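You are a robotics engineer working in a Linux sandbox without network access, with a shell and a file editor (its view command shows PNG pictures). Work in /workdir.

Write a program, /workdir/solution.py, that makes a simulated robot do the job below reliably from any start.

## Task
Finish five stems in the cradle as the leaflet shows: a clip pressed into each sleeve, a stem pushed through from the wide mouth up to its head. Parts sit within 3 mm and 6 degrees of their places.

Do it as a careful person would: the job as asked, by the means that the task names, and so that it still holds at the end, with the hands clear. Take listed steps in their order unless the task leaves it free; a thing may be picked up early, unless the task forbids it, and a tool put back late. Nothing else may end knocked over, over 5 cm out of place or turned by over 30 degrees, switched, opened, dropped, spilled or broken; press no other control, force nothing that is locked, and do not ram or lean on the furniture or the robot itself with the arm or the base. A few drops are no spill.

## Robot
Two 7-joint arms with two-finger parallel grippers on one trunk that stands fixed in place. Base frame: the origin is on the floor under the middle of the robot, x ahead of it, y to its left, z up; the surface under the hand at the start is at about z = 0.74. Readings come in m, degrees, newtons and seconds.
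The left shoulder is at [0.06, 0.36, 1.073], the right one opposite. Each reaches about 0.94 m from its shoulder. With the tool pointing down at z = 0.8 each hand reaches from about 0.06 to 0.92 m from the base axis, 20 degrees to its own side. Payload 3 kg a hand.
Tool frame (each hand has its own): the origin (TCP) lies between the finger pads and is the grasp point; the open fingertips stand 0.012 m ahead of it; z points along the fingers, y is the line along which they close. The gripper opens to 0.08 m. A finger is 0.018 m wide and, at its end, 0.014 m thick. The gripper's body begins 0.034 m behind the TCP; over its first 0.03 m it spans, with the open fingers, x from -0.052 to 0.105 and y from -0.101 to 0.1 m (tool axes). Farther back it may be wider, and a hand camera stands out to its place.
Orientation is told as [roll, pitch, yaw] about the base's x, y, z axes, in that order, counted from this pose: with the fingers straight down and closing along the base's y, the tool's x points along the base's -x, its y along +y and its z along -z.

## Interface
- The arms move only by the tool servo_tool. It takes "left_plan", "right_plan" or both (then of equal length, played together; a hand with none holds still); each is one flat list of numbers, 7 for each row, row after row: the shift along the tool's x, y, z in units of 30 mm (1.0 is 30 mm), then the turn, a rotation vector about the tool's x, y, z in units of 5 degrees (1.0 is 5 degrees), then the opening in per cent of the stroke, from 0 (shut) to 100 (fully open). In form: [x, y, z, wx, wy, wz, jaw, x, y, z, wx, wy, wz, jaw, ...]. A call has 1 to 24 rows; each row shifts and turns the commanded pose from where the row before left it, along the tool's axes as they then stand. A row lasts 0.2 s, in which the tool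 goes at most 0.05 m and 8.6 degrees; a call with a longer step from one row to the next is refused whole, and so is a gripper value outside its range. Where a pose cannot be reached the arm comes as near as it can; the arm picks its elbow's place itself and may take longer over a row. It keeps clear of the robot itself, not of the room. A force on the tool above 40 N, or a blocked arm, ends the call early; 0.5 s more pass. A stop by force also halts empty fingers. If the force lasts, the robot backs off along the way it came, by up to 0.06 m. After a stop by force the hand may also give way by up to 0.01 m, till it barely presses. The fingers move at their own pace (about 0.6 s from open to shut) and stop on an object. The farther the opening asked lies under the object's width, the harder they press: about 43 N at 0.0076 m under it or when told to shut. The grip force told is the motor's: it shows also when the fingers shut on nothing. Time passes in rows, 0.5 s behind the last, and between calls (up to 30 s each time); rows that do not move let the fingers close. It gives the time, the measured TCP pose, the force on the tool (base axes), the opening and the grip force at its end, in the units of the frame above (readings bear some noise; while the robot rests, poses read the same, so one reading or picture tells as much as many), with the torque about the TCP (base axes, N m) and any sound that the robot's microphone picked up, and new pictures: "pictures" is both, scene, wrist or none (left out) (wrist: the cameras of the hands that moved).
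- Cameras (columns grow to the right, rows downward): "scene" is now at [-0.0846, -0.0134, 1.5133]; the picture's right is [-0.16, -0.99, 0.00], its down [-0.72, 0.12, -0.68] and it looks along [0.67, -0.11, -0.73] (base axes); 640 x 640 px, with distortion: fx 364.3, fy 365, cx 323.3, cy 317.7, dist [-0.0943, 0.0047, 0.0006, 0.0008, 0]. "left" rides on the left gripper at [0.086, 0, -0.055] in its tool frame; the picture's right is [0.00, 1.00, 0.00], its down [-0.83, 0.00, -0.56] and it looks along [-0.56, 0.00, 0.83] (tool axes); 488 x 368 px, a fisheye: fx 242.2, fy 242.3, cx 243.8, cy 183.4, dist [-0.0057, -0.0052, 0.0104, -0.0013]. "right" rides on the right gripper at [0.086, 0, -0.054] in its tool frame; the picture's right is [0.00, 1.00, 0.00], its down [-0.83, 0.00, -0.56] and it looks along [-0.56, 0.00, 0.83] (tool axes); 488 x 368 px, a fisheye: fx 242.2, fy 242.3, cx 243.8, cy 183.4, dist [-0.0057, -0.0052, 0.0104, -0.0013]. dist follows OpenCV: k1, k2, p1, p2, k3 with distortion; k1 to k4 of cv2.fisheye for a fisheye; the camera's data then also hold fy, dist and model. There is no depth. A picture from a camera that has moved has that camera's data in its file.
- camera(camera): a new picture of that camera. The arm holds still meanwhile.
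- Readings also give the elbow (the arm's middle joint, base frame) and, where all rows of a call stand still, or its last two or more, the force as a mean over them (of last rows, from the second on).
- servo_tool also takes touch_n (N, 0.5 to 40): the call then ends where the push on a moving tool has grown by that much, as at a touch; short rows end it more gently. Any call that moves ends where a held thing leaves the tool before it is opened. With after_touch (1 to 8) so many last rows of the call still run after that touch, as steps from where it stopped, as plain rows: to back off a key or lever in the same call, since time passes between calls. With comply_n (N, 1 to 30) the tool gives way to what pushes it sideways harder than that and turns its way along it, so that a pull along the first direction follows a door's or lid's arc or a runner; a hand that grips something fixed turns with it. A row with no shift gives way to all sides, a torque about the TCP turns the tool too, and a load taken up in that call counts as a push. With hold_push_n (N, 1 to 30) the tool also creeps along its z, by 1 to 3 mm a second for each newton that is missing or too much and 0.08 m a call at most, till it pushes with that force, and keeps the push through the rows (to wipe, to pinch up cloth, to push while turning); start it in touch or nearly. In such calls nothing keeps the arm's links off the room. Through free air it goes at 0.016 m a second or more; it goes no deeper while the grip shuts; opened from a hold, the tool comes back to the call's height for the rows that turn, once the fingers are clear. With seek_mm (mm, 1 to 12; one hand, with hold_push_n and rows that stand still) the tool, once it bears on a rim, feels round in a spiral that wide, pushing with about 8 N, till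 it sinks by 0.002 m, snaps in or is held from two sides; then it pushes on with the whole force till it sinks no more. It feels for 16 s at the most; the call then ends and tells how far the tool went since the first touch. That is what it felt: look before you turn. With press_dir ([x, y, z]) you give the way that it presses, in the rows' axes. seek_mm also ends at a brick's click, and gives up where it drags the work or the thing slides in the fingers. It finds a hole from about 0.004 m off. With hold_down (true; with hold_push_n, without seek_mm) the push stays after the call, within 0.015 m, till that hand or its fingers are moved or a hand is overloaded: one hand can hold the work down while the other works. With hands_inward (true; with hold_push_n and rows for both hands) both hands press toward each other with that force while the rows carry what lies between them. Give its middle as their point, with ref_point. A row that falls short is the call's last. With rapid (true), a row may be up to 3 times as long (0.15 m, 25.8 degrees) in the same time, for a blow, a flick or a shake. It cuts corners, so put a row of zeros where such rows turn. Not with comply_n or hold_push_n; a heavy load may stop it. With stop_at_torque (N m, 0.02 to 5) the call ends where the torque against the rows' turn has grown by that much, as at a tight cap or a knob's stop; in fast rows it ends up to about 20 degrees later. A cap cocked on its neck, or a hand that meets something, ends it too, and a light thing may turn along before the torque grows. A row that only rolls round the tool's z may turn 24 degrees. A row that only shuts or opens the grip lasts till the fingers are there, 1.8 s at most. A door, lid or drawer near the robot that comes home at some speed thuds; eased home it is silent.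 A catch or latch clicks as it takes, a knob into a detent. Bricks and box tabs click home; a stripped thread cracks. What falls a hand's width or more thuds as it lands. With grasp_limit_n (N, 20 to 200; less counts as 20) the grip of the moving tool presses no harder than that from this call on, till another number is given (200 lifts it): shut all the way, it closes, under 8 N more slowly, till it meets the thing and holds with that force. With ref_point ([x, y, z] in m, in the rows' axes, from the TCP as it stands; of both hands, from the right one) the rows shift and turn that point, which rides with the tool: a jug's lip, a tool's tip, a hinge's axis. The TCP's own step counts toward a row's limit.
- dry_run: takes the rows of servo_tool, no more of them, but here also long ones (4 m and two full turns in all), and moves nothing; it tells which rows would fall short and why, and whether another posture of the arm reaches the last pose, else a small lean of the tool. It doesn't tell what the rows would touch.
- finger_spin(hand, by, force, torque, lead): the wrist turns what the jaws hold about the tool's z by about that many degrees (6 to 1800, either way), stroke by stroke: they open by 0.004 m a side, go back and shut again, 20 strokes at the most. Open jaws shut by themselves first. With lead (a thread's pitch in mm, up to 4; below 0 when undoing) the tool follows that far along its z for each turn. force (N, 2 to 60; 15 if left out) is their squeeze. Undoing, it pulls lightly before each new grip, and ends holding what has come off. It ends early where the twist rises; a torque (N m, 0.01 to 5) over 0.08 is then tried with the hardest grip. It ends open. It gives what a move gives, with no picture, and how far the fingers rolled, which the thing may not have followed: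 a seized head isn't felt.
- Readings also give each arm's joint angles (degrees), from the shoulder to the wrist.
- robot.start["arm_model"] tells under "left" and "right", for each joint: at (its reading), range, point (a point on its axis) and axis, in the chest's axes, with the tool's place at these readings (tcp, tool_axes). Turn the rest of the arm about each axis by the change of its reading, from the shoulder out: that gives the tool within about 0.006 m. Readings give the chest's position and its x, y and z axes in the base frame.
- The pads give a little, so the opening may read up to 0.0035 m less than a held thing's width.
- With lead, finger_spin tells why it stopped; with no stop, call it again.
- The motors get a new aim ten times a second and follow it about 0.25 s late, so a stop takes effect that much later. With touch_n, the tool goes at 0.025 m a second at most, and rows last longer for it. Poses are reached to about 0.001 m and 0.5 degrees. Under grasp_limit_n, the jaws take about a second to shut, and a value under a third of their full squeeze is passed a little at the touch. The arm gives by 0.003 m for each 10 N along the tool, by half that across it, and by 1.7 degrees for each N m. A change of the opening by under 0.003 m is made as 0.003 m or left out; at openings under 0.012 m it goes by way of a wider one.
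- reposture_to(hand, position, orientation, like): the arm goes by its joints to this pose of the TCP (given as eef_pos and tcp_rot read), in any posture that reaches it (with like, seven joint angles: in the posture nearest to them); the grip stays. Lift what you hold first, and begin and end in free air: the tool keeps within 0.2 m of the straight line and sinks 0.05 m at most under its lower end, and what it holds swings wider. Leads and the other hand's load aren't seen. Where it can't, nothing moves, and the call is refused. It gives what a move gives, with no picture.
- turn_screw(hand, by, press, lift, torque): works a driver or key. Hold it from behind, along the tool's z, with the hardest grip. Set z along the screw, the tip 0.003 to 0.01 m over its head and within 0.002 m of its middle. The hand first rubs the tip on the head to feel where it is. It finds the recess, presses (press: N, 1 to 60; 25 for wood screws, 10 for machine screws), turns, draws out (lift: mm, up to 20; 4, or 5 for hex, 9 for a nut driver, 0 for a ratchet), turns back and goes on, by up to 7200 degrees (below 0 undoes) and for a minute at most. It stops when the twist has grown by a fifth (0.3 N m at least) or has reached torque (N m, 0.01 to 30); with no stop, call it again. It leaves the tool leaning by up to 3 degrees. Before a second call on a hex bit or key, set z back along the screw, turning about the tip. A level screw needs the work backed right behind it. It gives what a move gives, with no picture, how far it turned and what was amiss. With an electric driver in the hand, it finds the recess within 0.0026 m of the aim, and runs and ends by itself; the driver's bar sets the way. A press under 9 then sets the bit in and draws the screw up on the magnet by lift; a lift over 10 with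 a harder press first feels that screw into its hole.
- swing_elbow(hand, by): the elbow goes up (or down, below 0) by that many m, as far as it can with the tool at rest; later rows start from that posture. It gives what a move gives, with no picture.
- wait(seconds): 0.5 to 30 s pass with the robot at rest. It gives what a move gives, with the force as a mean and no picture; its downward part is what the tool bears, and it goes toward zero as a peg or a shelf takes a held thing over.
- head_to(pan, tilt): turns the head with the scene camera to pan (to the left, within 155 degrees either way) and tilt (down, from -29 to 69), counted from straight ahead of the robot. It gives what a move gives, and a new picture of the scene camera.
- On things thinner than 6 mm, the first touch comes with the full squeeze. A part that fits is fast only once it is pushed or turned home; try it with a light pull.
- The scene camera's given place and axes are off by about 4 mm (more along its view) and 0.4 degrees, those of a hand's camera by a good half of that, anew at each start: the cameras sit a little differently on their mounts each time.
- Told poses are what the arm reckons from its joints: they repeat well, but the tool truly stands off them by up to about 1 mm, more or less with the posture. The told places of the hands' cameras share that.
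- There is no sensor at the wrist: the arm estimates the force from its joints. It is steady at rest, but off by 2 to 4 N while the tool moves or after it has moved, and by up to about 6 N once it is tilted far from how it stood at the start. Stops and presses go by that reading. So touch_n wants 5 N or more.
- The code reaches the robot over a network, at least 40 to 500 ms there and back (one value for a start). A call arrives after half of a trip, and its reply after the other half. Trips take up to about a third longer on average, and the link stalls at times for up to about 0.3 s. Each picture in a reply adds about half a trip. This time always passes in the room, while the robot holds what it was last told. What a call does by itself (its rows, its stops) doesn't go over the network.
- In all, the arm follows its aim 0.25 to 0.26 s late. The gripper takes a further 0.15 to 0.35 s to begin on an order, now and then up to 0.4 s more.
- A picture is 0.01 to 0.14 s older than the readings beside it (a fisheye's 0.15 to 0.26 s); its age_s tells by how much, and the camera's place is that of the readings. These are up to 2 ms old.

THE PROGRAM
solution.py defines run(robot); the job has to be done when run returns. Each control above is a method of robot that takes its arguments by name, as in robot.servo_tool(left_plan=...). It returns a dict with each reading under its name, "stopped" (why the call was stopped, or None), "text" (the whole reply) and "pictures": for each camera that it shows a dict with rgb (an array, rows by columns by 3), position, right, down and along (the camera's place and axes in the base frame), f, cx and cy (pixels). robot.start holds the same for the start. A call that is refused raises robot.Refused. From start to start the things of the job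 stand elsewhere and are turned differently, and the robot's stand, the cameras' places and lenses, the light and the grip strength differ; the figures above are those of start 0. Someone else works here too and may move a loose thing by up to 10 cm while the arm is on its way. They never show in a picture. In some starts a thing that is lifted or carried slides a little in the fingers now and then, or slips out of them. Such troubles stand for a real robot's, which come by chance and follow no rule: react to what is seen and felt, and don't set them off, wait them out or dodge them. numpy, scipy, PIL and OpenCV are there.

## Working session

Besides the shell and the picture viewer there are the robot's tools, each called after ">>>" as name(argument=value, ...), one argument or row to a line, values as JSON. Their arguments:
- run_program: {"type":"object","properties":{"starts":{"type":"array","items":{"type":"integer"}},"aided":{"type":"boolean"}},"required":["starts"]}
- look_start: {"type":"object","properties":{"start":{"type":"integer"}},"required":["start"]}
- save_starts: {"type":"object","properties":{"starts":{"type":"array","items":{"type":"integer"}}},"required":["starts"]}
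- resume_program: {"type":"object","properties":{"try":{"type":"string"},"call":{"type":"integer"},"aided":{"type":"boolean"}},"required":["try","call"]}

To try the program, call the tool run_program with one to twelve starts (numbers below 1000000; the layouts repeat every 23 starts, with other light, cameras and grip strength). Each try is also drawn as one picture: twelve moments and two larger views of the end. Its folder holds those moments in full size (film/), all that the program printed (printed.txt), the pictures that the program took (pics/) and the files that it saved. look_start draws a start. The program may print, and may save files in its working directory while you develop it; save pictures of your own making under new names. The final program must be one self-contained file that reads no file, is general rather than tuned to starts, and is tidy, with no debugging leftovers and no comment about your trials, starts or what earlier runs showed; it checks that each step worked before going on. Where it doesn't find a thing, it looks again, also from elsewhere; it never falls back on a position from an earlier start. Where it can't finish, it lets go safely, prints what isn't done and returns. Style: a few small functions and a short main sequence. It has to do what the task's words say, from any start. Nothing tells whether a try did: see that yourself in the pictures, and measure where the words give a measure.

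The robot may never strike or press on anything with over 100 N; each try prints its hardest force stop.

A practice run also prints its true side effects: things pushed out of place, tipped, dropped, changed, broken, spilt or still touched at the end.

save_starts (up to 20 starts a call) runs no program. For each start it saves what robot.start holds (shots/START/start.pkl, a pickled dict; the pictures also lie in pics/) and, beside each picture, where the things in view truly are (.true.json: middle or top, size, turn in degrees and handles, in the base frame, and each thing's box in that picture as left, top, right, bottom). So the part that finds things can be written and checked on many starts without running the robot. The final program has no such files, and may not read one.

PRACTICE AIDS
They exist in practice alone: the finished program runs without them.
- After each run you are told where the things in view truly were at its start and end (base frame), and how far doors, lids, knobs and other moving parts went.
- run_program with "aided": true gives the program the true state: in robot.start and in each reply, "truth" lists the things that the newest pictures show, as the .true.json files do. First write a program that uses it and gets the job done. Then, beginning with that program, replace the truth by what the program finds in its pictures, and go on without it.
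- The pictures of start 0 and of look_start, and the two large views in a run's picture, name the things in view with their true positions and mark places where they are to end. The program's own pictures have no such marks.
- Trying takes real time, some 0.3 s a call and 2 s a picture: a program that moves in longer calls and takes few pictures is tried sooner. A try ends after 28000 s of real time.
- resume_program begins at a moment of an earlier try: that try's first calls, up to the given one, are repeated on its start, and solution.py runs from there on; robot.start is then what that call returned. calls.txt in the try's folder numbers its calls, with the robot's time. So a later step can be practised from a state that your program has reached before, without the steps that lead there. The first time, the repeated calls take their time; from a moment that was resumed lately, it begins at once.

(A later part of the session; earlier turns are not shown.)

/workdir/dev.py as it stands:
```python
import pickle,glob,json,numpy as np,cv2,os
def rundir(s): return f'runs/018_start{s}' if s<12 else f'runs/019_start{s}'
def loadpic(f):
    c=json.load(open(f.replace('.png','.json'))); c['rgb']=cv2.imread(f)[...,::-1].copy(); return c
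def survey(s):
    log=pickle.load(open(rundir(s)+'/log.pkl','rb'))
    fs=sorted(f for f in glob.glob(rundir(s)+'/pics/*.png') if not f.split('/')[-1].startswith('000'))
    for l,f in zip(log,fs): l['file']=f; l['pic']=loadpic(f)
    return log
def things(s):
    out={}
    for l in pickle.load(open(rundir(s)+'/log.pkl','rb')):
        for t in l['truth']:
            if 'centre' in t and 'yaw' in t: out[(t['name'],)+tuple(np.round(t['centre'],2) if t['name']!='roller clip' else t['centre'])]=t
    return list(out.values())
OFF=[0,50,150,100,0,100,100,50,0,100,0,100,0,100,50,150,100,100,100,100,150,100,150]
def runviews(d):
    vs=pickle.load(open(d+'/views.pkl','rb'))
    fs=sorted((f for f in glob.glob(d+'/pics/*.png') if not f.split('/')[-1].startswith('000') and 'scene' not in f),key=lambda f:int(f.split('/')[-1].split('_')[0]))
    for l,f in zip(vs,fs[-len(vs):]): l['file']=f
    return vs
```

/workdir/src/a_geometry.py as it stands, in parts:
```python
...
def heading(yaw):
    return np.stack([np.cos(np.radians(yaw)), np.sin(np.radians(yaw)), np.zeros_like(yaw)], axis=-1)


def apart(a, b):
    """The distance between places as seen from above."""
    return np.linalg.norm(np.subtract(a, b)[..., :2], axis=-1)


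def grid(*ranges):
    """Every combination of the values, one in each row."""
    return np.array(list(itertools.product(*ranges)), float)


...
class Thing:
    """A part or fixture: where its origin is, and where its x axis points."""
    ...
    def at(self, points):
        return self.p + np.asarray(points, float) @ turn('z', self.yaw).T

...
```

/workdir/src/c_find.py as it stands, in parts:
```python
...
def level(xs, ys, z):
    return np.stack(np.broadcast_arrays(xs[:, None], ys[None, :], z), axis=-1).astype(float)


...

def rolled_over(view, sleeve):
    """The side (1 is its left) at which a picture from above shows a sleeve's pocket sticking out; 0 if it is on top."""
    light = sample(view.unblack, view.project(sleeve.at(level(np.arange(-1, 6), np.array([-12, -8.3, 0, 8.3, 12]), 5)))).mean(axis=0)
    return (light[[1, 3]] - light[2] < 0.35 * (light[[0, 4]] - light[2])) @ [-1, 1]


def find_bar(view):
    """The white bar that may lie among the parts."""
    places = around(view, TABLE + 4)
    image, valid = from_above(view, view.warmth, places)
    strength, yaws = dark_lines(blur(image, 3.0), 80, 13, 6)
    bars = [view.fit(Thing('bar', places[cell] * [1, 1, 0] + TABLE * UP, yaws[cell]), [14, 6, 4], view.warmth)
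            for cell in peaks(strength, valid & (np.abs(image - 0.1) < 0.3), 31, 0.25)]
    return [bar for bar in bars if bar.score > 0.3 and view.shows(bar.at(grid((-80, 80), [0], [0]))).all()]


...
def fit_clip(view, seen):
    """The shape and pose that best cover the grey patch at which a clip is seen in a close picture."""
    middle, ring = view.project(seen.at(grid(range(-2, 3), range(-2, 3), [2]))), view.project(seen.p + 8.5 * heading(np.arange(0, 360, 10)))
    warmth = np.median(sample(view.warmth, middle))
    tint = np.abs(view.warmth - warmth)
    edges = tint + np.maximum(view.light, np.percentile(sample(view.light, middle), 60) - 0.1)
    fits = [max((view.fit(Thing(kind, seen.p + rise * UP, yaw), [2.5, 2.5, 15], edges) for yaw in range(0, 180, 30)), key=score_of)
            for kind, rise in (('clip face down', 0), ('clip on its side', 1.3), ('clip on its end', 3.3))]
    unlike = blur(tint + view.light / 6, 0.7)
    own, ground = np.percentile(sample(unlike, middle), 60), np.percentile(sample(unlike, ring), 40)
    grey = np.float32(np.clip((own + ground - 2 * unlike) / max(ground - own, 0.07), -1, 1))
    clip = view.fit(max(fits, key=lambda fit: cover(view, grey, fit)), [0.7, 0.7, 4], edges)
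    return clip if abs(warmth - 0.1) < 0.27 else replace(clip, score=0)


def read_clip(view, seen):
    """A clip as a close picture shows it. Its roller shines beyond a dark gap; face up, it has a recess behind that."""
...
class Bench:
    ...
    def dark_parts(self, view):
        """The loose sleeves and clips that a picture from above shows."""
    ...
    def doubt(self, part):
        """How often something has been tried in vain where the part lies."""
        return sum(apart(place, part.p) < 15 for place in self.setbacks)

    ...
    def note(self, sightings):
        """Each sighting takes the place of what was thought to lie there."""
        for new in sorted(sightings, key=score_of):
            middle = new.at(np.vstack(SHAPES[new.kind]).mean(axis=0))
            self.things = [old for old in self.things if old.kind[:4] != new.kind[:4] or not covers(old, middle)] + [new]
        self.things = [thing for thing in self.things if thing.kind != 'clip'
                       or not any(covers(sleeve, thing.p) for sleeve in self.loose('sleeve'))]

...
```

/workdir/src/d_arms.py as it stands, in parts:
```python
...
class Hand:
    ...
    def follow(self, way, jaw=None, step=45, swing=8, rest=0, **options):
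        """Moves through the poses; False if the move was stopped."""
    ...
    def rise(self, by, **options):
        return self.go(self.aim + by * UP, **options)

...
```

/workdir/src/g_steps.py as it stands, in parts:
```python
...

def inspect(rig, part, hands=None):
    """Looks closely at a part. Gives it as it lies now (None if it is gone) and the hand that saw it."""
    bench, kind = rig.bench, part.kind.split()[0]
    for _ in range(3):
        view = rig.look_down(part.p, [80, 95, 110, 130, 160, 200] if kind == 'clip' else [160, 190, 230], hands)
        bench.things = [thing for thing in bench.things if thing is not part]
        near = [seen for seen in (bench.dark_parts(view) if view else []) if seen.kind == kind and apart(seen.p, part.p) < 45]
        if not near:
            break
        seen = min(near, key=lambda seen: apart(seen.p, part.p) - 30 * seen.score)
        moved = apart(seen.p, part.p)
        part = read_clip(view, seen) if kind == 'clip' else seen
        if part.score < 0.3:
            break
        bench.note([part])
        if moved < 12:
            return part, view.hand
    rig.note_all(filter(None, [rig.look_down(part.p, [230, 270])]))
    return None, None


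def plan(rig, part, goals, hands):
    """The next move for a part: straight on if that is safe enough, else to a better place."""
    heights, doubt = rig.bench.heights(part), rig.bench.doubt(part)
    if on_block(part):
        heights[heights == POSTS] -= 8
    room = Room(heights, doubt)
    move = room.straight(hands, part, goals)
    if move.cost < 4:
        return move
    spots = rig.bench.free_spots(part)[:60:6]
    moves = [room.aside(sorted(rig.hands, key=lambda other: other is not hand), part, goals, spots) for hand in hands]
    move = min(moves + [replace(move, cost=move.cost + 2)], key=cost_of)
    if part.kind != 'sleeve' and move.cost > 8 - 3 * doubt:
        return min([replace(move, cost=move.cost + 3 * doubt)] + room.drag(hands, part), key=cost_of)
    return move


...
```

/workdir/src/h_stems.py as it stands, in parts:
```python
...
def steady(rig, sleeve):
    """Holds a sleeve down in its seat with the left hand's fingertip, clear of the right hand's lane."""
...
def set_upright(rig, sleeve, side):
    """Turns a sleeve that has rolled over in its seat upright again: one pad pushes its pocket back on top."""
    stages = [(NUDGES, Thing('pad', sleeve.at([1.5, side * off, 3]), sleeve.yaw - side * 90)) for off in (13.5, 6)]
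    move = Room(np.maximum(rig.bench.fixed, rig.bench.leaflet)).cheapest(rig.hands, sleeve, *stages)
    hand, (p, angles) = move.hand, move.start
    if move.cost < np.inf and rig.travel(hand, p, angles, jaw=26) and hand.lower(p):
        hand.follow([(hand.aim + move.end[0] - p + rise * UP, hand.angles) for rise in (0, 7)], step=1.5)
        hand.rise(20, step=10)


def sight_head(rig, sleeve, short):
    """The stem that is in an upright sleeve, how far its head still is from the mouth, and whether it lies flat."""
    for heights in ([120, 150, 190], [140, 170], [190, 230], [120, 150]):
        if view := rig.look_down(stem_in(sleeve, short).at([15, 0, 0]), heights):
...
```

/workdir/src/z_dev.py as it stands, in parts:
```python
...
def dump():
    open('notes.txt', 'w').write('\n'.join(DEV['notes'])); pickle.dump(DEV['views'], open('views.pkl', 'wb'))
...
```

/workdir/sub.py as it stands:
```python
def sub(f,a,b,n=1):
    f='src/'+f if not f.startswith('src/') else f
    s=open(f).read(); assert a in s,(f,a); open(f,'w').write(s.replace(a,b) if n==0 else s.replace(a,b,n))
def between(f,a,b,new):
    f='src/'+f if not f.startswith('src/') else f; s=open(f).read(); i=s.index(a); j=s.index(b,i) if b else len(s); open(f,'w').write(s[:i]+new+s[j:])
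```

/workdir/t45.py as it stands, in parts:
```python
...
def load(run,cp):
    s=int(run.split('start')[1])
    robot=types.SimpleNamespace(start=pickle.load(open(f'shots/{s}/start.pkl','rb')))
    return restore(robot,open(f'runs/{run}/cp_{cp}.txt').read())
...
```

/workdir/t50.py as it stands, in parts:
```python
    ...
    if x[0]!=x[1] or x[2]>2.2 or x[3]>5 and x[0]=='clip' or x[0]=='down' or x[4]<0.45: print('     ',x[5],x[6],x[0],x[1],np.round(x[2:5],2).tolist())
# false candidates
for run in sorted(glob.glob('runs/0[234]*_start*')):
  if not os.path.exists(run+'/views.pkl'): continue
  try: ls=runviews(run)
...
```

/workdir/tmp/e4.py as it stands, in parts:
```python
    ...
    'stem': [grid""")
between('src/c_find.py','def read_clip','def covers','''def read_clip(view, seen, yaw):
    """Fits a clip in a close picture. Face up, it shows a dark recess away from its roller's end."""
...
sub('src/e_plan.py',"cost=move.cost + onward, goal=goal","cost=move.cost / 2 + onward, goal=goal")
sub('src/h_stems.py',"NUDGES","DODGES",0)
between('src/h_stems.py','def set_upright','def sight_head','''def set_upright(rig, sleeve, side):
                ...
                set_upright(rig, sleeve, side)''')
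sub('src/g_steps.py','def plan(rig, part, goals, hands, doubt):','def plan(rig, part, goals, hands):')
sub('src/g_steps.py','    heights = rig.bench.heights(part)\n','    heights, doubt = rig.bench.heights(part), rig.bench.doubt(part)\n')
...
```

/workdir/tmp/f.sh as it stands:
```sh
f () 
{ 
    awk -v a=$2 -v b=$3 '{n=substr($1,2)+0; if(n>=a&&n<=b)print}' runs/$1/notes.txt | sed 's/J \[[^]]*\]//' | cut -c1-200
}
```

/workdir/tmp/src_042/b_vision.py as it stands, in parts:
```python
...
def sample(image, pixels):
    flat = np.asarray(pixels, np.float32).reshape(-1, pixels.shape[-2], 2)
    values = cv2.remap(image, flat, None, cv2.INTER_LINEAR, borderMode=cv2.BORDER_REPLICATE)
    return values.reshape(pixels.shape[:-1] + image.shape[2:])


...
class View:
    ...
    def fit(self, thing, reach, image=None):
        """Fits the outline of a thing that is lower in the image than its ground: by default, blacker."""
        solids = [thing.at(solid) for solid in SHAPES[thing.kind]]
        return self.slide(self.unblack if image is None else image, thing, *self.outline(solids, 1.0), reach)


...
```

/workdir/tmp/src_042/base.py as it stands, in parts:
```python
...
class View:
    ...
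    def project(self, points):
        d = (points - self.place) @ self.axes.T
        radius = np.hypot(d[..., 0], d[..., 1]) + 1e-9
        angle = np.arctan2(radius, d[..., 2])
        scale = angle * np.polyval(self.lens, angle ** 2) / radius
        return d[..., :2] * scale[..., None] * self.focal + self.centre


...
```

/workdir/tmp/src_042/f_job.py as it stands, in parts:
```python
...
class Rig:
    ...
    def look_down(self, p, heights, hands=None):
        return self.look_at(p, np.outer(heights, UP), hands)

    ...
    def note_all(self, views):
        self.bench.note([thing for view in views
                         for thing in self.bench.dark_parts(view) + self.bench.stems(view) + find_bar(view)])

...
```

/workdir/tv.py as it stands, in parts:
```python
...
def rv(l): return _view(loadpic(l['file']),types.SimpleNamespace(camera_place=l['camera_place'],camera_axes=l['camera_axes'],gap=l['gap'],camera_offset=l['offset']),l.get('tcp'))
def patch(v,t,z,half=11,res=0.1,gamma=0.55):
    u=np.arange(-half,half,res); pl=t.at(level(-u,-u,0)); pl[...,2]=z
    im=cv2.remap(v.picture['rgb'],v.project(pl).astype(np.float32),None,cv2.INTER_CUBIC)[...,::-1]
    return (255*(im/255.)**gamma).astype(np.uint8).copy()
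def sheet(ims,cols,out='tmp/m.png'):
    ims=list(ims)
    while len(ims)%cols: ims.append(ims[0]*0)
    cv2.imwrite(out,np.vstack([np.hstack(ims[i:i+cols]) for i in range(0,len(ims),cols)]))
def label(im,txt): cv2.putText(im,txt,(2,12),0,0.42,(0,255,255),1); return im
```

```bash
cd /workdir && cat > tmp/e5.py <<'EOF'
from sub import *
sub('src/c_find.py','''    edges = tint + np.maximum(view.light, np.percentile(sample(view.light, middle), 60) - 0.1)
''','''    edges = tint + np.clip(view.light, np.percentile(sample(view.light, middle), 60) - 0.1, np.percentile(sample(view.light, ring), 80))
''')
sub('src/g_steps.py','''        view = rig.look_down(part.p, [80,''','''        aside = np.random.uniform(-6, 6, 3) * min(bench.doubt(part), 2)
        view = rig.look_down(part.p + aside, [80,''')
EOF
PYTHONPATH=. python tmp/e5.py; sed -i 's/^# false candidates/r=np.array([x[2:5] for x in R if x[0]=="clip"]); print(np.percentile(r,[5,10,50,90,96],axis=0).round(2).tolist())/' t50.py; python t50.py
```

```text
      runs/020_start0 38 clip side [3.33, 169.19, 0.0]
      runs/020_start0 42 clip down [0.94, 175.0, 0.0]
      runs/020_start0 50 clip side [2.63, 132.85, 0.0]
      runs/020_start14 51 down down [0.14, 0.08, 0.63]
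      runs/030_start14 341 down down [1.91, 0.14, 0.61]
      runs/030_start14 363 down down [0.8, 0.15, 0.66]
      runs/044_start15 412 end end [0.79, 166.77, 0.42]
      runs/044_start4 251 clip down [0.68, 0.76, 0.35]
[[0.29, 0.0, 0.5], [0.42, 0.01, 0.58], [0.91, 0.37, 0.68], [1.52, 1.05, 0.73], [1.68, 2.23, 0.77]]
FALSE runs/022_start3 372 [713.2 -54.5 745. ] 0.81 clip face down 0
FALSE runs/022_start3 381 [710.8 -53.6 745. ] 1.52 clip on its end 0
FALSE runs/030_start14 431 [796.8 -58.7 745. ] 0.43 clip on its side 0.53
FALSE runs/030_start14 438 [790. -59. 745.] 0.43 clip on its side 0.51
FALSE runs/041_start10 308 [856.5 127.8 745. ] 0.01 clip face down 0
FALSE runs/042_start10 388 [862.9 113.9 745. ] -0.01 clip face down 0
FALSE runs/044_start4 404 [779.8 231.7 745. ] 0.03 clip face down 0
FALSE runs/044_start7 289 [786.7 -58.8 745. ] 0.39 clip on its side 0.53
FALSE runs/044_start7 298 [871.6 -56.6 745. ] 0.67 clip on its side 0.49
```

```bash
cd /workdir && cat > tmp/e5.py <<'EOF'
from sub import *
sub('src/c_find.py','''np.clip(view.light, np.percentile(sample(view.light, middle), 60) - 0.1, np.percentile(sample(view.light, ring), 80))''','''np.maximum(view.light, np.percentile(sample(view.light, middle), 60) - 0.1)''')
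between('src/g_steps.py','def inspect(','def plan(','''def inspect(rig, part, hands=None):
    """Looks closely at a part, twice if it is not as expected. Gives it as it lies (None if it is gone) and the hand that saw it."""
    bench, kind = rig.bench, part.kind.split()[0]
    for attempt in range(4):
        aside = np.random.uniform(-7, 7, 3) * min(bench.doubt(part) + attempt, 2)
        view = rig.look_down(part.p + aside, [80, 95, 110, 130, 160, 200] if kind == 'clip' else [160, 190, 230], hands)
        bench.things = [thing for thing in bench.things if thing is not part]
        near = [seen for seen in (bench.dark_parts(view) if view else []) if seen.kind == kind and apart(seen.p, part.p) < 45]
        if not near:
            break
        expected, seen = part, min(near, key=lambda seen: apart(seen.p, part.p) - 30 * seen.score)
        part = read_clip(view, seen) if kind == 'clip' else seen
        if part.score < 0.3:
            break
        bench.note([part])
        if apart(part.p, expected.p) < 12 and part.kind in (kind, expected.kind):
            return part, view.hand
    rig.note_all(filter(None, [rig.look_down(part.p, [230, 270])]))
    return None, None


''')
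EOF
PYTHONPATH=. python tmp/e5.py; ./build.sh src/z_dev.py tmp/cp.py
```

```text
1753 solution.py
```

>>> resume_program(
  try="042_start2",
  call=871,
  aided=true,
)

```text
start 2: the program ran to its end; ended at 1452 s after 29 calls; force stops 0; side effects: none; picture: runs/045_start2/film.png
truly, at the start (base frame, m): bare sleeve middle [0.585, 0.289, 0.748], turned -20.0 degrees; bare stem middle [0.701, -0.081, 0.755], turned 19.0 degrees; bare sleeve middle [0.913, 0.423, 0.748], turned 54.0 degrees; bare stem middle [0.711, -0.115, 0.755], turned 17.0 degrees; bare sleeve middle [0.636, 0.45, 0.748], turned -141.0 degrees; bare stem middle [0.721, -0.149, 0.755], turned 16.0 degrees; bare sleeve middle [0.716, 0.28, 0.748], turned 165.0 degrees; bare stem middle [0.731, -0.184, 0.755], turned 15.0 degrees; bare sleeve middle [0.683, 0.376, 0.748], turned -169.0 degrees; bare stem middle [0.741, -0.218, 0.755], turned 13.0 degrees; roller clip middle [0.566, -0.016, 0.742], turned -7.0 degrees; roller clip middle [0.577, 0.017, 0.742], turned 49.0 degrees; tied white cord middle [0.557, -0.172, 0.744]; tied white cord middle [0.565, -0.206, 0.745]; tied white cord middle [0.549, -0.141, 0.744]; tied white cord middle [0.574, -0.24, 0.744]
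truly, at the end (base frame, m): bare sleeve middle [0.86, 0.084, 0.776], turned 90.0 degrees; bare stem middle [0.861, 0.135, 0.774], turned 90.0 degrees; bare sleeve middle [0.68, 0.083, 0.776], turned 90.0 degrees; bare stem middle [0.763, -0.351, 0.744], turned 0.0 degrees; bare sleeve middle [0.724, 0.083, 0.776], turned 90.0 degrees; bare stem middle [0.816, 0.135, 0.775], turned 91.0 degrees; bare sleeve middle [0.817, 0.083, 0.777], turned 90.0 degrees; bare stem middle [0.757, -0.423, 0.744], turned 0.0 degrees; bare sleeve middle [0.77, 0.083, 0.776], turned 90.0 degrees; bare stem middle [0.761, -0.456, 0.744], turned 0.0 degrees; roller clip middle [0.815, 0.085, 0.785], turned 89.0 degrees; roller clip middle [0.86, 0.086, 0.784], turned 90.0 degrees; roller clip middle [0.725, 0.085, 0.784], turned 91.0 degrees; roller clip middle [0.77, 0.085, 0.784], turned 91.0 degrees; roller clip middle [0.68, 0.085, 0.784], turned 88.0 degrees; tied white cord middle [0.589, -0.465, 0.742]
truly, parts that move: flat brown box right lid wing turns from 90 (shut) to 0 (open) degrees: 0 at the start, 0 to 0 on the way, 0 at the end; flat brown box lid flap turns from 90 (shut) to 0 (open) degrees: 0 at the start, 0 to 0 on the way, 0 at the end
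[884] ## set_upright  17s
[887] ## set_upright  0s
[890] ## set_upright  0s
[894] ## set_upright  0s
Not finished: a stem is not seen to lie in its sleeve. Not in place: 4 stem(s).
[900] ## real 46
```

```bash
cd /workdir && . tmp/f.sh; f 045_start2 871 900; cat > t53.py <<'EOF'
from tv import *
import sys
ims=[]
for l in runviews('runs/'+sys.argv[1]):
    if l['tag']=='head':
        v=rv(l); t=min([t for t in l['truth'] if t['name']=='bare sleeve'],key=lambda t:abs(t['centre'][0]-.815))
        ims.append(label(patch(v,Thing('s',np.array(t['centre'])*1000,90),780,half=45,res=0.25),f"{l['call']} t{t['tilt']} {t['centre']}"))
sheet(ims,4)
EOF
python t53.py 045_start2
```

```text
[872] r 5 [757.2  60.7 816.5] [  0.1  20.  164.8] F [1.  1.9 0.9] gap 79.7    
[873] r 1 [757.2  60.7 816.7] [  0.1  20.  164.8] F [1.1 2.  1. ] gap 79.7  {'touch_n': 8}  
[874] r 2 [757.2  60.7 816.6] [  0.1  20.  164.8] F [0.9 2.1 0.9] gap 79.7    
[876] r 22 [ 480.3 -540.3 1019.4] [ -0.1   0.  146.9] F [0.6 0.4 0.2] gap 79.7    
[877] r 0 [ 480.6 -540.5 1019.2] [ -0.2   0.2 146.8] F [-1.4  1.4 -0.3] gap 79.7  {'hand': 'right', 'position': [np.float64(0.4803), np.float64(-0.5403), np.float64(1.0194)], 'orientation': [np.float6
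[878] l 19 [810.4  84.7 822. ] [ 22.1  23.4 -80.3] F [-1.9  0.1 -0.8] gap 26.0    
[879] l 2 [809.   85.6 822.5] [ 22.1  23.4 -80.3] F [-1.4 -0.1 -1.6] gap 26.0    
[880] l 2 [808.7  84.8 822.2] [ 22.1  23.4 -80.3] F [-1.3  0.3 -1.9] gap 26.0    
[881] l 1 [808.4  84.5 805.6] [ 22.1  23.4 -80.3] F [ 0.2  1.3 -0.2] gap 26.0  {'touch_n': 6}  
[882] l 1 [808.5  84.5 796.3] [ 22.1  23.4 -80.2] F [ 0.6  0.5 -1. ] gap 26.0  {'touch_n': 6}  
[883] l 10 [816.   84.7 803.7] [ 22.1  23.4 -80.3] F [-0.8  1.3 -2.2] gap 26.0    
[884] l 2 [815.9  85.2 823.5] [ 22.1  23.4 -80.3] F [-1.8  0.3 -2.2] gap 26.0    
[884] ## set_upright  17s
[885] l 10 [771.7   3.8 834.5] [   0.1   19.8 -134.9] F [ 0.1  0.9 -1.1] gap 80.0    
[886] l 2 [771.8   4.  834.6] [   0.1   19.8 -134.8] F [-0.2  0.8 -1.3] gap 80.0    
[887] ## set_upright  0s
[888] l 5 [772.3   3.8 884.1] [   0.1   19.8 -134.9] F [-2.1  0.9 -1.8] gap 80.0    
[889] l 2 [772.4   3.8 884. ] [   0.1   19.8 -134.8] F [-2.1  0.9 -2. ] gap 80.0    
[890] ## set_upright  0s
[891] l 5 [772.3   3.3 816.3] [   0.1   19.8 -134.9] F [-1.2 -0.1 -1.1] gap 80.0    
[892] l 1 [772.4   3.5 814.5] [   0.1   19.8 -134.8] F [-0.3  0.2 -0.7] gap 80.0  {'touch_n': 8}  
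[893] l 2 [772.4   3.5 814.7] [   0.1   19.8 -134.8] F [-0.3  0.3 -0.6] gap 80.0    
[894] ## set_upright  0s
[895] l 20 [ 479.5  539.6 1019.7] [   0.1   -0.4 -134.8] F [-0.5 -0.6 -0.9] gap 80.0    
[896] l 0 [ 479.4  539.9 1019.9] [   0.    -0.5 -134.6] F [-2.4  0.5 -0.3] gap 80.0  {'hand': 'left', 'position': [np.float64(0.4795), np.float64(0.5396), np.float64(1.0197)], 'orientation': [np.float
[897] l 18 [725.   66.8 878.9] [   0.    20.  -135.3] F [-1.7 -0.2 -0.2] gap 80.0    
[898] l 2 [725.   67.1 878.9] [   0.1   19.9 -135.3] F [-1.6 -0.3 -0.3] gap 80.0    
[900] l 18 [ 480.1  539.9 1020.1] [   0.1    0.1 -135.4] F [-2.9  0.2  0.3] gap 80.0    
[900] ## END bare sleeve [860  84 776] y90 t0 | [817  83 777] y90 t13 | [770  83 776] y90 t0 | [724  83 776] y90 t1 | [680  83 776] y90 t0
[900] ## END roller clip [860  86 784] y90 t0 | [815  85 785] y89 t13 | [770  85 784] y91 t0 | [725  85 784] y91 t1 | [680  85 784] y88 t0
[900] ## END bare stem [861 135 774] y90 t0 | [816 135 775] y91 t13 | [ 763 -351  744] y0 t0 | [ 757 -423  744] y0 t0
[900] ## real 46
```

View /workdir/tmp/m.png

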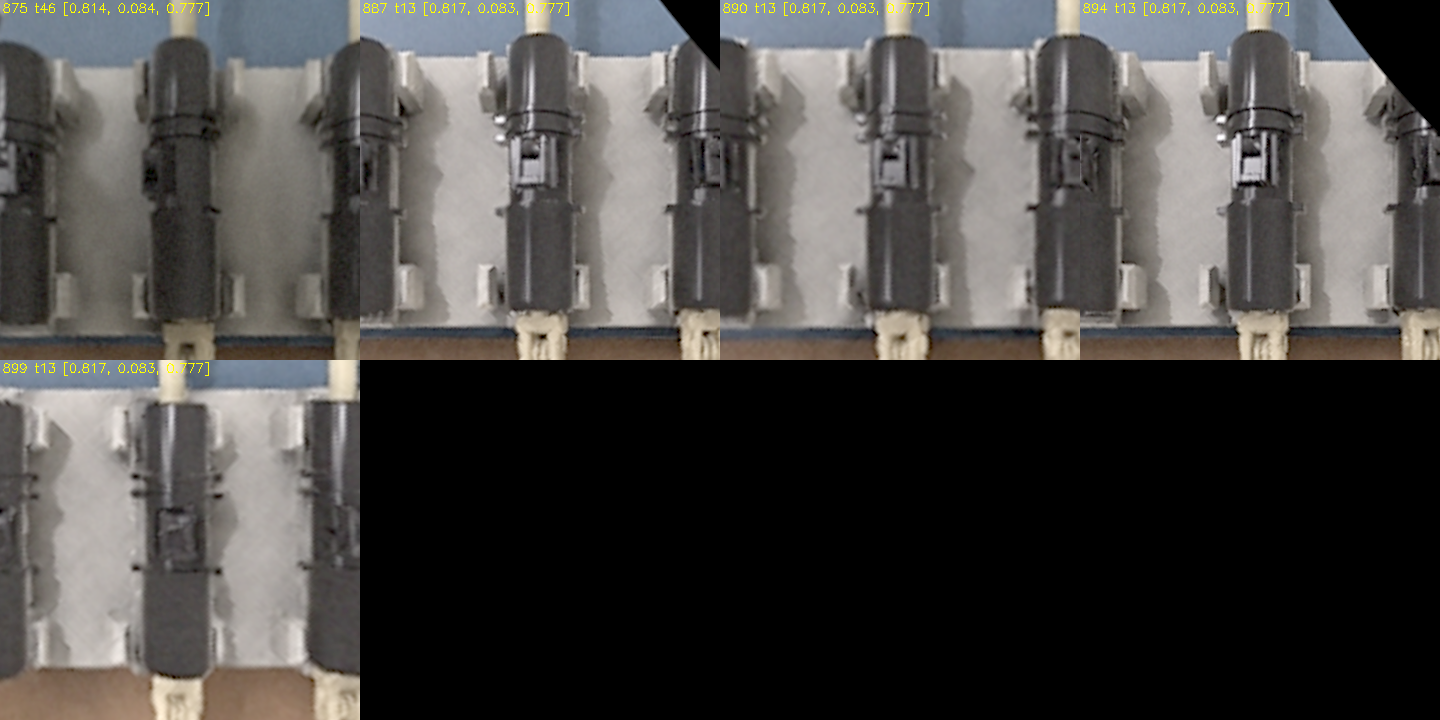

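```bash
cd /workdir && cat > tmp/e5.py <<'EOF'
from sub import *
sub('src/h_stems.py','''one pad pushes its pocket back on top."""''','''a pad pushes its pocket on top, a fingertip settles it."""''')
sub('src/h_stems.py','''        hand.rise(20, step=10)


def sight_head''','''        hand.rise(20, step=10)
    steady(rig, sleeve)
    rig.left.rise(20, step=10)


def sight_head''')
EOF
PYTHONPATH=. python tmp/e5.py; ./build.sh src/z_dev.py tmp/cp.py
```

```text
1755 solution.py
```

>>> resume_program(
  try="042_start2",
  call=871,
  aided=true,
)

```text
start 2: the program ran to its end; ended at 1499 s after 61 calls; force stops 0; side effects: none; picture: runs/046_start2/film.png
truly, at the start (base frame, m): bare sleeve middle [0.585, 0.289, 0.748], turned -20.0 degrees; bare stem middle [0.701, -0.081, 0.755], turned 19.0 degrees; bare sleeve middle [0.913, 0.423, 0.748], turned 54.0 degrees; bare stem middle [0.711, -0.115, 0.755], turned 17.0 degrees; bare sleeve middle [0.636, 0.45, 0.748], turned -141.0 degrees; bare stem middle [0.721, -0.149, 0.755], turned 16.0 degrees; bare sleeve middle [0.716, 0.28, 0.748], turned 165.0 degrees; bare stem middle [0.731, -0.184, 0.755], turned 15.0 degrees; bare sleeve middle [0.683, 0.376, 0.748], turned -169.0 degrees; bare stem middle [0.741, -0.218, 0.755], turned 13.0 degrees; roller clip middle [0.566, -0.016, 0.742], turned -7.0 degrees; roller clip middle [0.577, 0.017, 0.742], turned 49.0 degrees; tied white cord middle [0.557, -0.172, 0.744]; tied white cord middle [0.565, -0.206, 0.745]; tied white cord middle [0.549, -0.141, 0.744]; tied white cord middle [0.574, -0.24, 0.744]
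truly, at the end (base frame, m): bare sleeve middle [0.86, 0.084, 0.776], turned 90.0 degrees; bare stem middle [0.861, 0.135, 0.774], turned 90.0 degrees; bare sleeve middle [0.68, 0.083, 0.776], turned 90.0 degrees; bare stem middle [0.763, -0.351, 0.744], turned 0.0 degrees; bare sleeve middle [0.724, 0.083, 0.776], turned 90.0 degrees; bare stem middle [0.814, 0.134, 0.774], turned 91.0 degrees; bare sleeve middle [0.815, 0.083, 0.776], turned 91.0 degrees; bare stem middle [0.757, -0.423, 0.744], turned 0.0 degrees; bare sleeve middle [0.77, 0.083, 0.776], turned 90.0 degrees; bare stem middle [0.761, -0.456, 0.744], turned 0.0 degrees; roller clip middle [0.815, 0.085, 0.784], turned 89.0 degrees; roller clip middle [0.86, 0.086, 0.784], turned 90.0 degrees; roller clip middle [0.725, 0.085, 0.784], turned 91.0 degrees; roller clip middle [0.77, 0.085, 0.784], turned 91.0 degrees; roller clip middle [0.68, 0.085, 0.784], turned 88.0 degrees; tied white cord middle [0.589, -0.465, 0.742]
truly, parts that move: flat brown box right lid wing turns from 90 (shut) to 0 (open) degrees: 0 at the start, 0 to 0 on the way, 0 at the end; flat brown box lid flap turns from 90 (shut) to 0 (open) degrees: 0 at the start, 0 to 0 on the way, 0 at the end
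[895] ## set_upright  28s
[907] ## set_upright  11s
[919] ## set_upright  13s
[926] ## after [815.  83. 776.] y91.0 t0 z[0.767, 0.784] [814. 134. 774.] y91.0 t0 z[0.77, 0.778]
[932] ## real 87
```

```bash
cd /workdir && . tmp/f.sh; f 046_start2 883 930; python t53.py 046_start2
```

```text
[883] l 2 [808.4  85.4 796.1] [ 22.   23.2 -80.1] F [-0.3  0.3  0.4] gap 26.0    
[884] l 2 [808.3  84.  796.5] [ 22.   23.2 -80.1] F [-0.7  0.5 -0.2] gap 26.0    
[885] l 11 [815.9  84.3 803.7] [ 22.   23.2 -80.1] F [-0.3  1.1 -0.8] gap 26.0    
[886] l 2 [815.8  84.4 823.7] [ 22.   23.2 -80.2] F [-0.4  0.9 -1.8] gap 26.0    
[887] l 9 [814.7  80.9 816.3] [  0.  -14.9 -89.7] F [-0.3 -1.5 -0.3] gap 0.0    
[888] l 1 [815.   80.  809.8] [  0.  -14.8 -89.6] F [-0.9 -0.7  0.4] gap 0.0  {'touch_n': 6}  
[889] l 1 [815.3  80.1 802.8] [  0.1 -14.9 -89.6] F [-2.6 -0.7  3.4] gap 0.0  {'touch_n': 6}  
[890] l 2 [815.1  80.2 802.7] [  0.1 -14.8 -89.6] F [-1.8 -0.8  3.9] gap 0.0    
[891] l 2 [814.8  80.2 802.7] [  0.2 -14.8 -89.7] F [-1.8 -1.1  5.3] gap 0.0    
[892] l 2 [815.6  80.1 802.6] [  0.2 -14.9 -89.7] F [-2.  -0.7  6.4] gap 0.0    
[893] l 2 [815.   80.1 802.5] [  0.3 -14.9 -89.7] F [-1.2 -0.7  7.6] gap 0.0    
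[894] l 3 [815.7  80.1 802.3] [  0.5 -14.9 -89.7] F [-1.5 -0.8 12. ] gap 0.0    
[894] ## steady [815.7  80.1 802.3] [-89.5 -15.    0. ] 8s
[895] l 2 [813.6  80.3 814.5] [  0.  -14.8 -89.6] F [-1.9  0.1 -0.1] gap 0.0    
[895] ## set_upright  28s
[896] l 11 [771.7   4.3 834.8] [   0.    20.1 -135.2] F [-1.6  1.6 -0.6] gap 80.0    
[897] l 2 [772.    4.  833.9] [   0.1   20.  -135.1] F [-1.   1.5 -0.5] gap 80.0    
[899] l 11 [814.9  80.4 816.4] [ -0.1 -14.9 -89.3] F [-1.8 -0.4 -0.4] gap 0.0    
[900] l 1 [815.1  80.1 810.4] [ -0.1 -14.9 -89.4] F [-2.   0.1  1.6] gap 0.0  {'touch_n': 6}  
[901] l 1 [815.3  80.3 802.6] [  0.  -14.9 -89.3] F [-2.2 -1.1  5.3] gap 0.0  {'touch_n': 6}  
[902] l 2 [815.   80.3 802.5] [  0.1 -14.9 -89.4] F [-1.3 -1.1  4.9] gap 0.0    
[903] l 2 [815.2  80.2 802.5] [  0.2 -14.9 -89.3] F [-1.2  0.2  6.4] gap 0.0    
[904] l 2 [815.6  80.2 802.4] [  0.2 -14.9 -89.3] F [-1.9  0.2  7.5] gap 0.0    
[905] l 2 [815.3  80.2 802.4] [  0.3 -14.9 -89.3] F [-1.1  0.4  7.3] gap 0.0    
[906] l 3 [816.3  80.3 802. ] [  0.4 -14.9 -89.3] F [-2.2  0.3 13.5] gap 0.0    
[906] ## steady [816.3  80.3 802. ] [-89.5 -15.    0. ] 10s
[907] l 2 [813.6  79.2 814.6] [ -0.1 -14.9 -89.4] F [-1.6 -1.4 -0.2] gap 0.0    
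[907] ## set_upright  11s
[908] l 11 [771.9   3.8 884.3] [   0.    20.1 -134.9] F [-2.1  0.1 -1.4] gap 79.7    
[909] l 2 [772.1   3.9 884.2] [  -0.1   20.1 -134.9] F [-2.3 -0.2 -1.4] gap 79.7    
[911] l 11 [815.1  80.4 816.8] [  0.  -14.8 -89.7] F [-1.8 -0.4 -0.6] gap 0.0    
[912] l 1 [815.2  80.5 810. ] [  0.  -14.8 -89.8] F [-2.8 -0.3  0.6] gap 0.0  {'touch_n': 6}  
[913] l 1 [815.2  80.7 802.7] [  0.1 -14.8 -89.8] F [-1.6  0.2  3. ] gap 0.0  {'touch_n': 6}  
[914] l 2 [815.6  80.6 802.3] [  0.1 -14.7 -89.7] F [-1.9  1.5  5.5] gap 0.0    
[915] l 2 [815.4  80.5 802.3] [  0.2 -14.7 -89.7] F [-1.   1.5  5.6] gap 0.0    
[916] l 2 [814.7  80.5 802.4] [  0.3 -14.7 -89.7] F [-0.7  1.9  6.4] gap 0.0    
[917] l 2 [815.5  80.4 802.2] [  0.3 -14.6 -89.7] F [-1.1  2.9  7.4] gap 0.0    
[918] l 3 [815.8  80.4 801.9] [  0.5 -14.7 -89.7] F [-1.7  2.  11.6] gap 0.0    
[918] ## steady [815.8  80.4 801.9] [-89.5 -15.    0. ] 11s
[919] l 2 [813.7  78.8 814.6] [  0.  -14.7 -89.8] F [-2.8 -0.4 -0.3] gap 0.0    
[919] ## set_upright  13s
[920] l 11 [772.2   3.8 816.9] [  -0.3   20.1 -135.1] F [-1.9 -0.3  0.6] gap 80.0    
[921] l 1 [772.1   3.8 814.6] [  -0.3   20.1 -135. ] F [-2.1 -0.5  1.4] gap 80.0  {'touch_n': 8}  
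[922] l 2 [772.2   3.9 814.7] [  -0.3   20.1 -135. ] F [-2.  -0.5  1.4] gap 80.0    
[923] ## sight_head short 0.5 flat True mid [814.4 135.7 775.5] 90.9 s0.64 true [814. 134. 774.] y91.0 t0 z[0.77, 0.778] sleeve [815.  83. 776.] y91.0 t0 z[0.767, 0.784] 70s
[924] l 5 [771.7  38.9 845. ] [  -0.2   20.1 -135. ] F [-0.5  0.  -0.1] gap 80.0    
[925] l 2 [771.6  38.4 844.8] [  -0.3   20.1 -135. ] F [-0.6  0.4 -0.3] gap 80.0    
[926] ## after [815.  83. 776.] y91.0 t0 z[0.767, 0.784] [814. 134. 774.] y91.0 t0 z[0.77, 0.778]
[927] l 19 [ 480.   540.8 1021.6] [  -0.1    0.2 -134.9] F [-1.1  0.1  0.5] gap 80.0    
[928] l 0 [ 479.9  540.9 1021.2] [   0.1    0.  -134.8] F [-0.3  0.5  0.1] gap 80.0  {'hand': 'left', 'position': [np.float64(0.48), np.float64(0.5408), np.float64(1.0216)], 'orientation': [np.float64
[929] l 18 [727.   69.4 876.6] [  -0.2   20.4 -135.1] F [-3.4  0.9 -0.2] gap 80.0    
[930] l 2 [726.3  68.4 877. ] [  -0.2   20.4 -135.1] F [-3.1  1.1 -0.3] gap 80.0    
```

```bash
cd /workdir && cat > t54.py <<'EOF'
from tv import *
R=[];ims=[]
for run in sorted(glob.glob('runs/04*_start*')+glob.glob('runs/03[5-9]*_start*')):
  if not os.path.exists(run+'/views.pkl'): continue
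  for l in runviews(run):
    if l['tag']=='head' and l['truth']:
        v=rv(l); ts=[t for t in l['truth'] if t['name']=='bare sleeve' and t['centre'][2]>.77]
        if not ts: continue
        t=min(ts,key=lambda t:abs(t['centre'][0]*1000-v.place[0]))
        s=v.fit(Thing('sleeve',np.r_[np.array(t['centre'][:2])*1000,775.5],90),[3,3,2])
        ys=np.arange(-13,13.1,.5)
        prof=lambda xs:sample(v.unblack,v.project(s.at(level(np.array(xs,float),ys,5)))).mean(axis=0)
        R.append((run,l['call'],t['tilt'],rolled_over(v,s),prof(range(-1,6)),prof([-16,-14,-12,19,21]),s.score))
        if R[-1][3] or t['tilt']>5: ims.append(label(patch(v,s,780,half=24,res=0.2),f"{run[5:]} {l['call']} t{t['tilt']} r{R[-1][3]}"))
pickle.dump(R,open('tmp/roll.pkl','wb')); print(len(R))
sheet(ims,6)
EOF
python t54.py
```

```text
57
```

View /workdir/tmp/m.png

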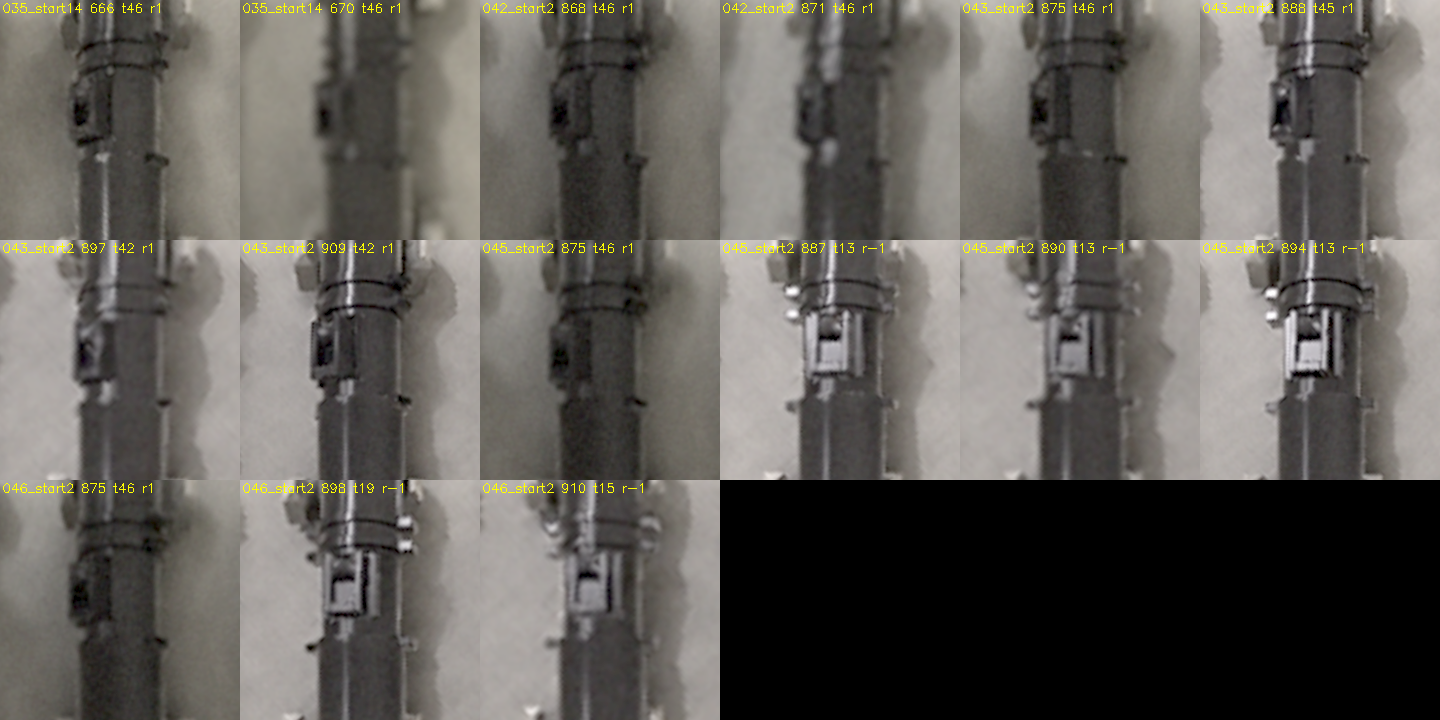

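```bash
cd /workdir && cat > t55.py <<'EOF'
import pickle,numpy as np
R=pickle.load(open('tmp/roll.pkl','rb')); ys=np.arange(-13,13.1,.5)
I=lambda p,y:np.interp(y,ys,p)
for r in R:
    p,b=r[4],r[5]; ref=np.median(b[abs(ys)<=5])
    f=(I(p,[-8.3,8.3])-ref)/(I(p,[-12,12])-ref)
    if r[2]>5 or f.min()<0.6: print(r[0][5:],r[1],r[2],f.round(2),round(r[6],2))
EOF
python t55.py; cat > tmp/e5.py <<'EOF'
from sub import *
sub('src/h_stems.py','''    steady(rig, sleeve)
    rig.left.rise(20, step=10)


def sight_head''','''    steady(rig, sleeve)
    stroke = [(rig.left.aim - side * by * heading(sleeve.yaw + 90), rig.left.angles) for by in (4, -2, 0)]
    rig.left.follow(stroke, step=1.5, rest=1)
    rig.left.rise(20, step=10)


def sight_head''')
between('src/c_find.py','def rolled_over(','def find_bar(','''def rolled_over(view, sleeve):
    """The side (1 is its left) at which a picture from above shows a sleeve's pocket sticking out; 0 if it is on top."""
    barrel = np.median(sample(view.unblack, view.project(sleeve.at(grid((-16, -14, -12, 19, 21), range(-5, 6), [5])))))
    light = sample(view.unblack, view.project(sleeve.at(level(np.arange(-1, 6), np.array([-12, -8.3, 8.3, 12]), 5)))).mean(axis=0)
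    return (light[[1, 2]] - barrel < 0.35 * (light[[0, 3]] - barrel)) @ [-1, 1]


''')
EOF
PYTHONPATH=. python tmp/e5.py; ./build.sh src/z_dev.py tmp/cp.py
```

```text
035_start14 590 0 [0.56 1.04] 0.61
035_start14 629 0 [0.56 0.96] 0.64
035_start14 666 46 [ 0.72 -1.26] 0.4
035_start14 670 46 [0.74 0.02] 0.47
036_start14 643 0 [0.54 0.97] 0.61
037_start14 578 0 [0.58 0.94] 0.65
037_start14 651 0 [0.49 0.99] 0.59
039_start14 730 0 [0.56 0.99] 0.57
039_start14 818 0 [0.55 0.94] 0.61
042_start10 683 0 [0.6 0.9] 0.59
042_start10 801 0 [0.51 0.96] 0.63
042_start10 848 0 [0.45 0.9 ] 0.59
042_start2 787 0 [0.38 0.45] 0.6
042_start2 868 46 [ 0.74 -0.89] 0.37
042_start2 871 46 [0.84 0.24] 0.5
042_start2 931 0 [0.5  1.03] 0.57
042_start2 1027 0 [0.58 0.87] 0.53
043_start2 875 46 [ 0.67 -0.69] 0.39
043_start2 888 45 [ 0.66 -0.5 ] 0.44
043_start2 897 42 [ 0.82 -0.09] 0.52
043_start2 909 42 [ 0.57 -0.4 ] 0.41
044_start4 814 0 [0.56 0.89] 0.52
044_start4 872 0 [0.54 0.88] 0.55
044_start4 954 0 [0.47 0.87] 0.54
044_start7 762 0 [0.59 0.95] 0.6
045_start2 875 46 [ 0.66 -0.55] 0.38
045_start2 887 13 [0.71 0.96] 0.5
045_start2 890 13 [0.79 0.97] 0.58
045_start2 894 13 [0.55 0.99] 0.45
046_start2 875 46 [ 0.66 -0.61] 0.38
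046_start2 898 19 [0.79 0.96] 0.65
046_start2 910 15 [0.88 0.99] 0.59
046_start2 923 0 [0.59 0.96] 0.67
1758 solution.py
```

>>> resume_program(
  try="042_start2",
  call=871,
  aided=true,
)

```text
start 2: the program ran to its end; ended at 1462 s after 32 calls; force stops 0; side effects: none; picture: runs/047_start2/film.png
truly, at the start (base frame, m): bare sleeve middle [0.585, 0.289, 0.748], turned -20.0 degrees; bare stem middle [0.701, -0.081, 0.755], turned 19.0 degrees; bare sleeve middle [0.913, 0.423, 0.748], turned 54.0 degrees; bare stem middle [0.711, -0.115, 0.755], turned 17.0 degrees; bare sleeve middle [0.636, 0.45, 0.748], turned -141.0 degrees; bare stem middle [0.721, -0.149, 0.755], turned 16.0 degrees; bare sleeve middle [0.716, 0.28, 0.748], turned 165.0 degrees; bare stem middle [0.731, -0.184, 0.755], turned 15.0 degrees; bare sleeve middle [0.683, 0.376, 0.748], turned -169.0 degrees; bare stem middle [0.741, -0.218, 0.755], turned 13.0 degrees; roller clip middle [0.566, -0.016, 0.742], turned -7.0 degrees; roller clip middle [0.577, 0.017, 0.742], turned 49.0 degrees; tied white cord middle [0.557, -0.172, 0.744]; tied white cord middle [0.565, -0.206, 0.745]; tied white cord middle [0.549, -0.141, 0.744]; tied white cord middle [0.574, -0.24, 0.744]
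truly, at the end (base frame, m): bare sleeve middle [0.86, 0.084, 0.776], turned 90.0 degrees; bare stem middle [0.861, 0.135, 0.774], turned 90.0 degrees; bare sleeve middle [0.68, 0.083, 0.776], turned 90.0 degrees; bare stem middle [0.763, -0.351, 0.744], turned 0.0 degrees; bare sleeve middle [0.724, 0.083, 0.776], turned 90.0 degrees; bare stem middle [0.815, 0.134, 0.774], turned 90.0 degrees; bare sleeve middle [0.814, 0.083, 0.776], turned 90.0 degrees; bare stem middle [0.757, -0.423, 0.744], turned 0.0 degrees; bare sleeve middle [0.77, 0.083, 0.776], turned 90.0 degrees; bare stem middle [0.761, -0.456, 0.744], turned 0.0 degrees; roller clip middle [0.814, 0.085, 0.784], turned 89.0 degrees; roller clip middle [0.86, 0.086, 0.784], turned 90.0 degrees; roller clip middle [0.725, 0.085, 0.784], turned 91.0 degrees; roller clip middle [0.77, 0.085, 0.784], turned 91.0 degrees; roller clip middle [0.68, 0.085, 0.784], turned 88.0 degrees; tied white cord middle [0.589, -0.465, 0.742]
truly, parts that move: flat brown box right lid wing turns from 90 (shut) to 0 (open) degrees: 0 at the start, 0 to 0 on the way, 0 at the end; flat brown box lid flap turns from 90 (shut) to 0 (open) degrees: 0 at the start, 0 to 0 on the way, 0 at the end
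[891] ## set_upright  33s
[897] ## after [814.  83. 776.] y90.0 t0 z[0.767, 0.784] [815. 134. 774.] y90.0 t0 z[0.77, 0.778]
[903] ## real 61
```

```bash
cd /workdir && . tmp/f.sh; f 047_start2 890 905
```

```text
[890] l 11 [815.4  79.1 801. ] [  0.5 -15.2 -89.7] F [-2.7 -0.1  6. ] gap 0.0    
[891] l 2 [814.4  79.4 817. ] [  0.4 -15.1 -89.6] F [-2.2 -0.6 -0.6] gap 0.0    
[891] ## set_upright  33s
[892] l 11 [771.6   2.8 834.4] [   0.2   20.1 -135.1] F [-0.7  1.1 -1.9] gap 80.0    
[893] l 2 [771.6   2.9 834.3] [   0.2   20.  -135. ] F [-0.9  0.9 -1.7] gap 80.0    
[894] ## sight_head short 1.4 flat True mid [815.3 135.4 775.5] 90.0 s0.67 true [815. 134. 774.] y90.0 t0 z[0.77, 0.778] sleeve [814.  83. 776.] y90.0 t0 z[0.767, 0.784] 44s
[895] l 4 [771.1  37.8 843.8] [   0.2   20.  -134.9] F [-1.9  0.5 -1. ] gap 80.0    
[896] l 2 [771.2  37.8 843.7] [   0.2   20.  -135. ] F [-1.8  0.6 -1. ] gap 80.0    
[897] ## after [814.  83. 776.] y90.0 t0 z[0.767, 0.784] [815. 134. 774.] y90.0 t0 z[0.77, 0.778]
[898] l 19 [ 478.1  540.2 1018.1] [   0.1    0.3 -135.1] F [-2.2 -1.6  0.7] gap 80.0    
[899] l 0 [ 477.8  540.  1018.4] [   0.     0.3 -135. ] F [-1.8  0.1 -0.4] gap 80.0  {'hand': 'left', 'position': [np.float64(0.4781), np.float64(0.5402), np.float64(1.0181)], 'orientation': [np.float
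[900] l 18 [726.9  67.3 879.3] [   0.    20.  -135.1] F [-2.8  0.7 -0.1] gap 80.0    
[901] l 2 [726.8  67.4 879.1] [   0.1   20.  -135. ] F [-2.7  0.6 -0.2] gap 80.0    
[903] l 18 [ 479.4  540.2 1019.3] [   0.1    0.1 -135.1] F [-2.   0.4  0.7] gap 80.0    
[903] ## END bare sleeve [860  84 776] y90 t0 | [814  83 776] y90 t0 | [770  83 776] y90 t0 | [724  83 776] y90 t1 | [680  83 776] y90 t0
[903] ## END roller clip [860  86 784] y90 t0 | [814  85 784] y89 t0 | [770  85 784] y91 t0 | [725  85 784] y91 t1 | [680  85 784] y88 t0
[903] ## END bare stem [861 135 774] y90 t0 | [815 134 774] y90 t0 | [ 763 -351  744] y0 t0 | [ 757 -423  744] y0 t0
[903] ## real 61
```

```bash
cd /workdir && sed -i 's/barrel < 0.35 \*/barrel < 0.3 */' src/c_find.py && ./build.sh src/z_dev.py && rm -rf tmp/src_048 && cp -r src tmp/src_048
```

```text
1750 solution.py
```

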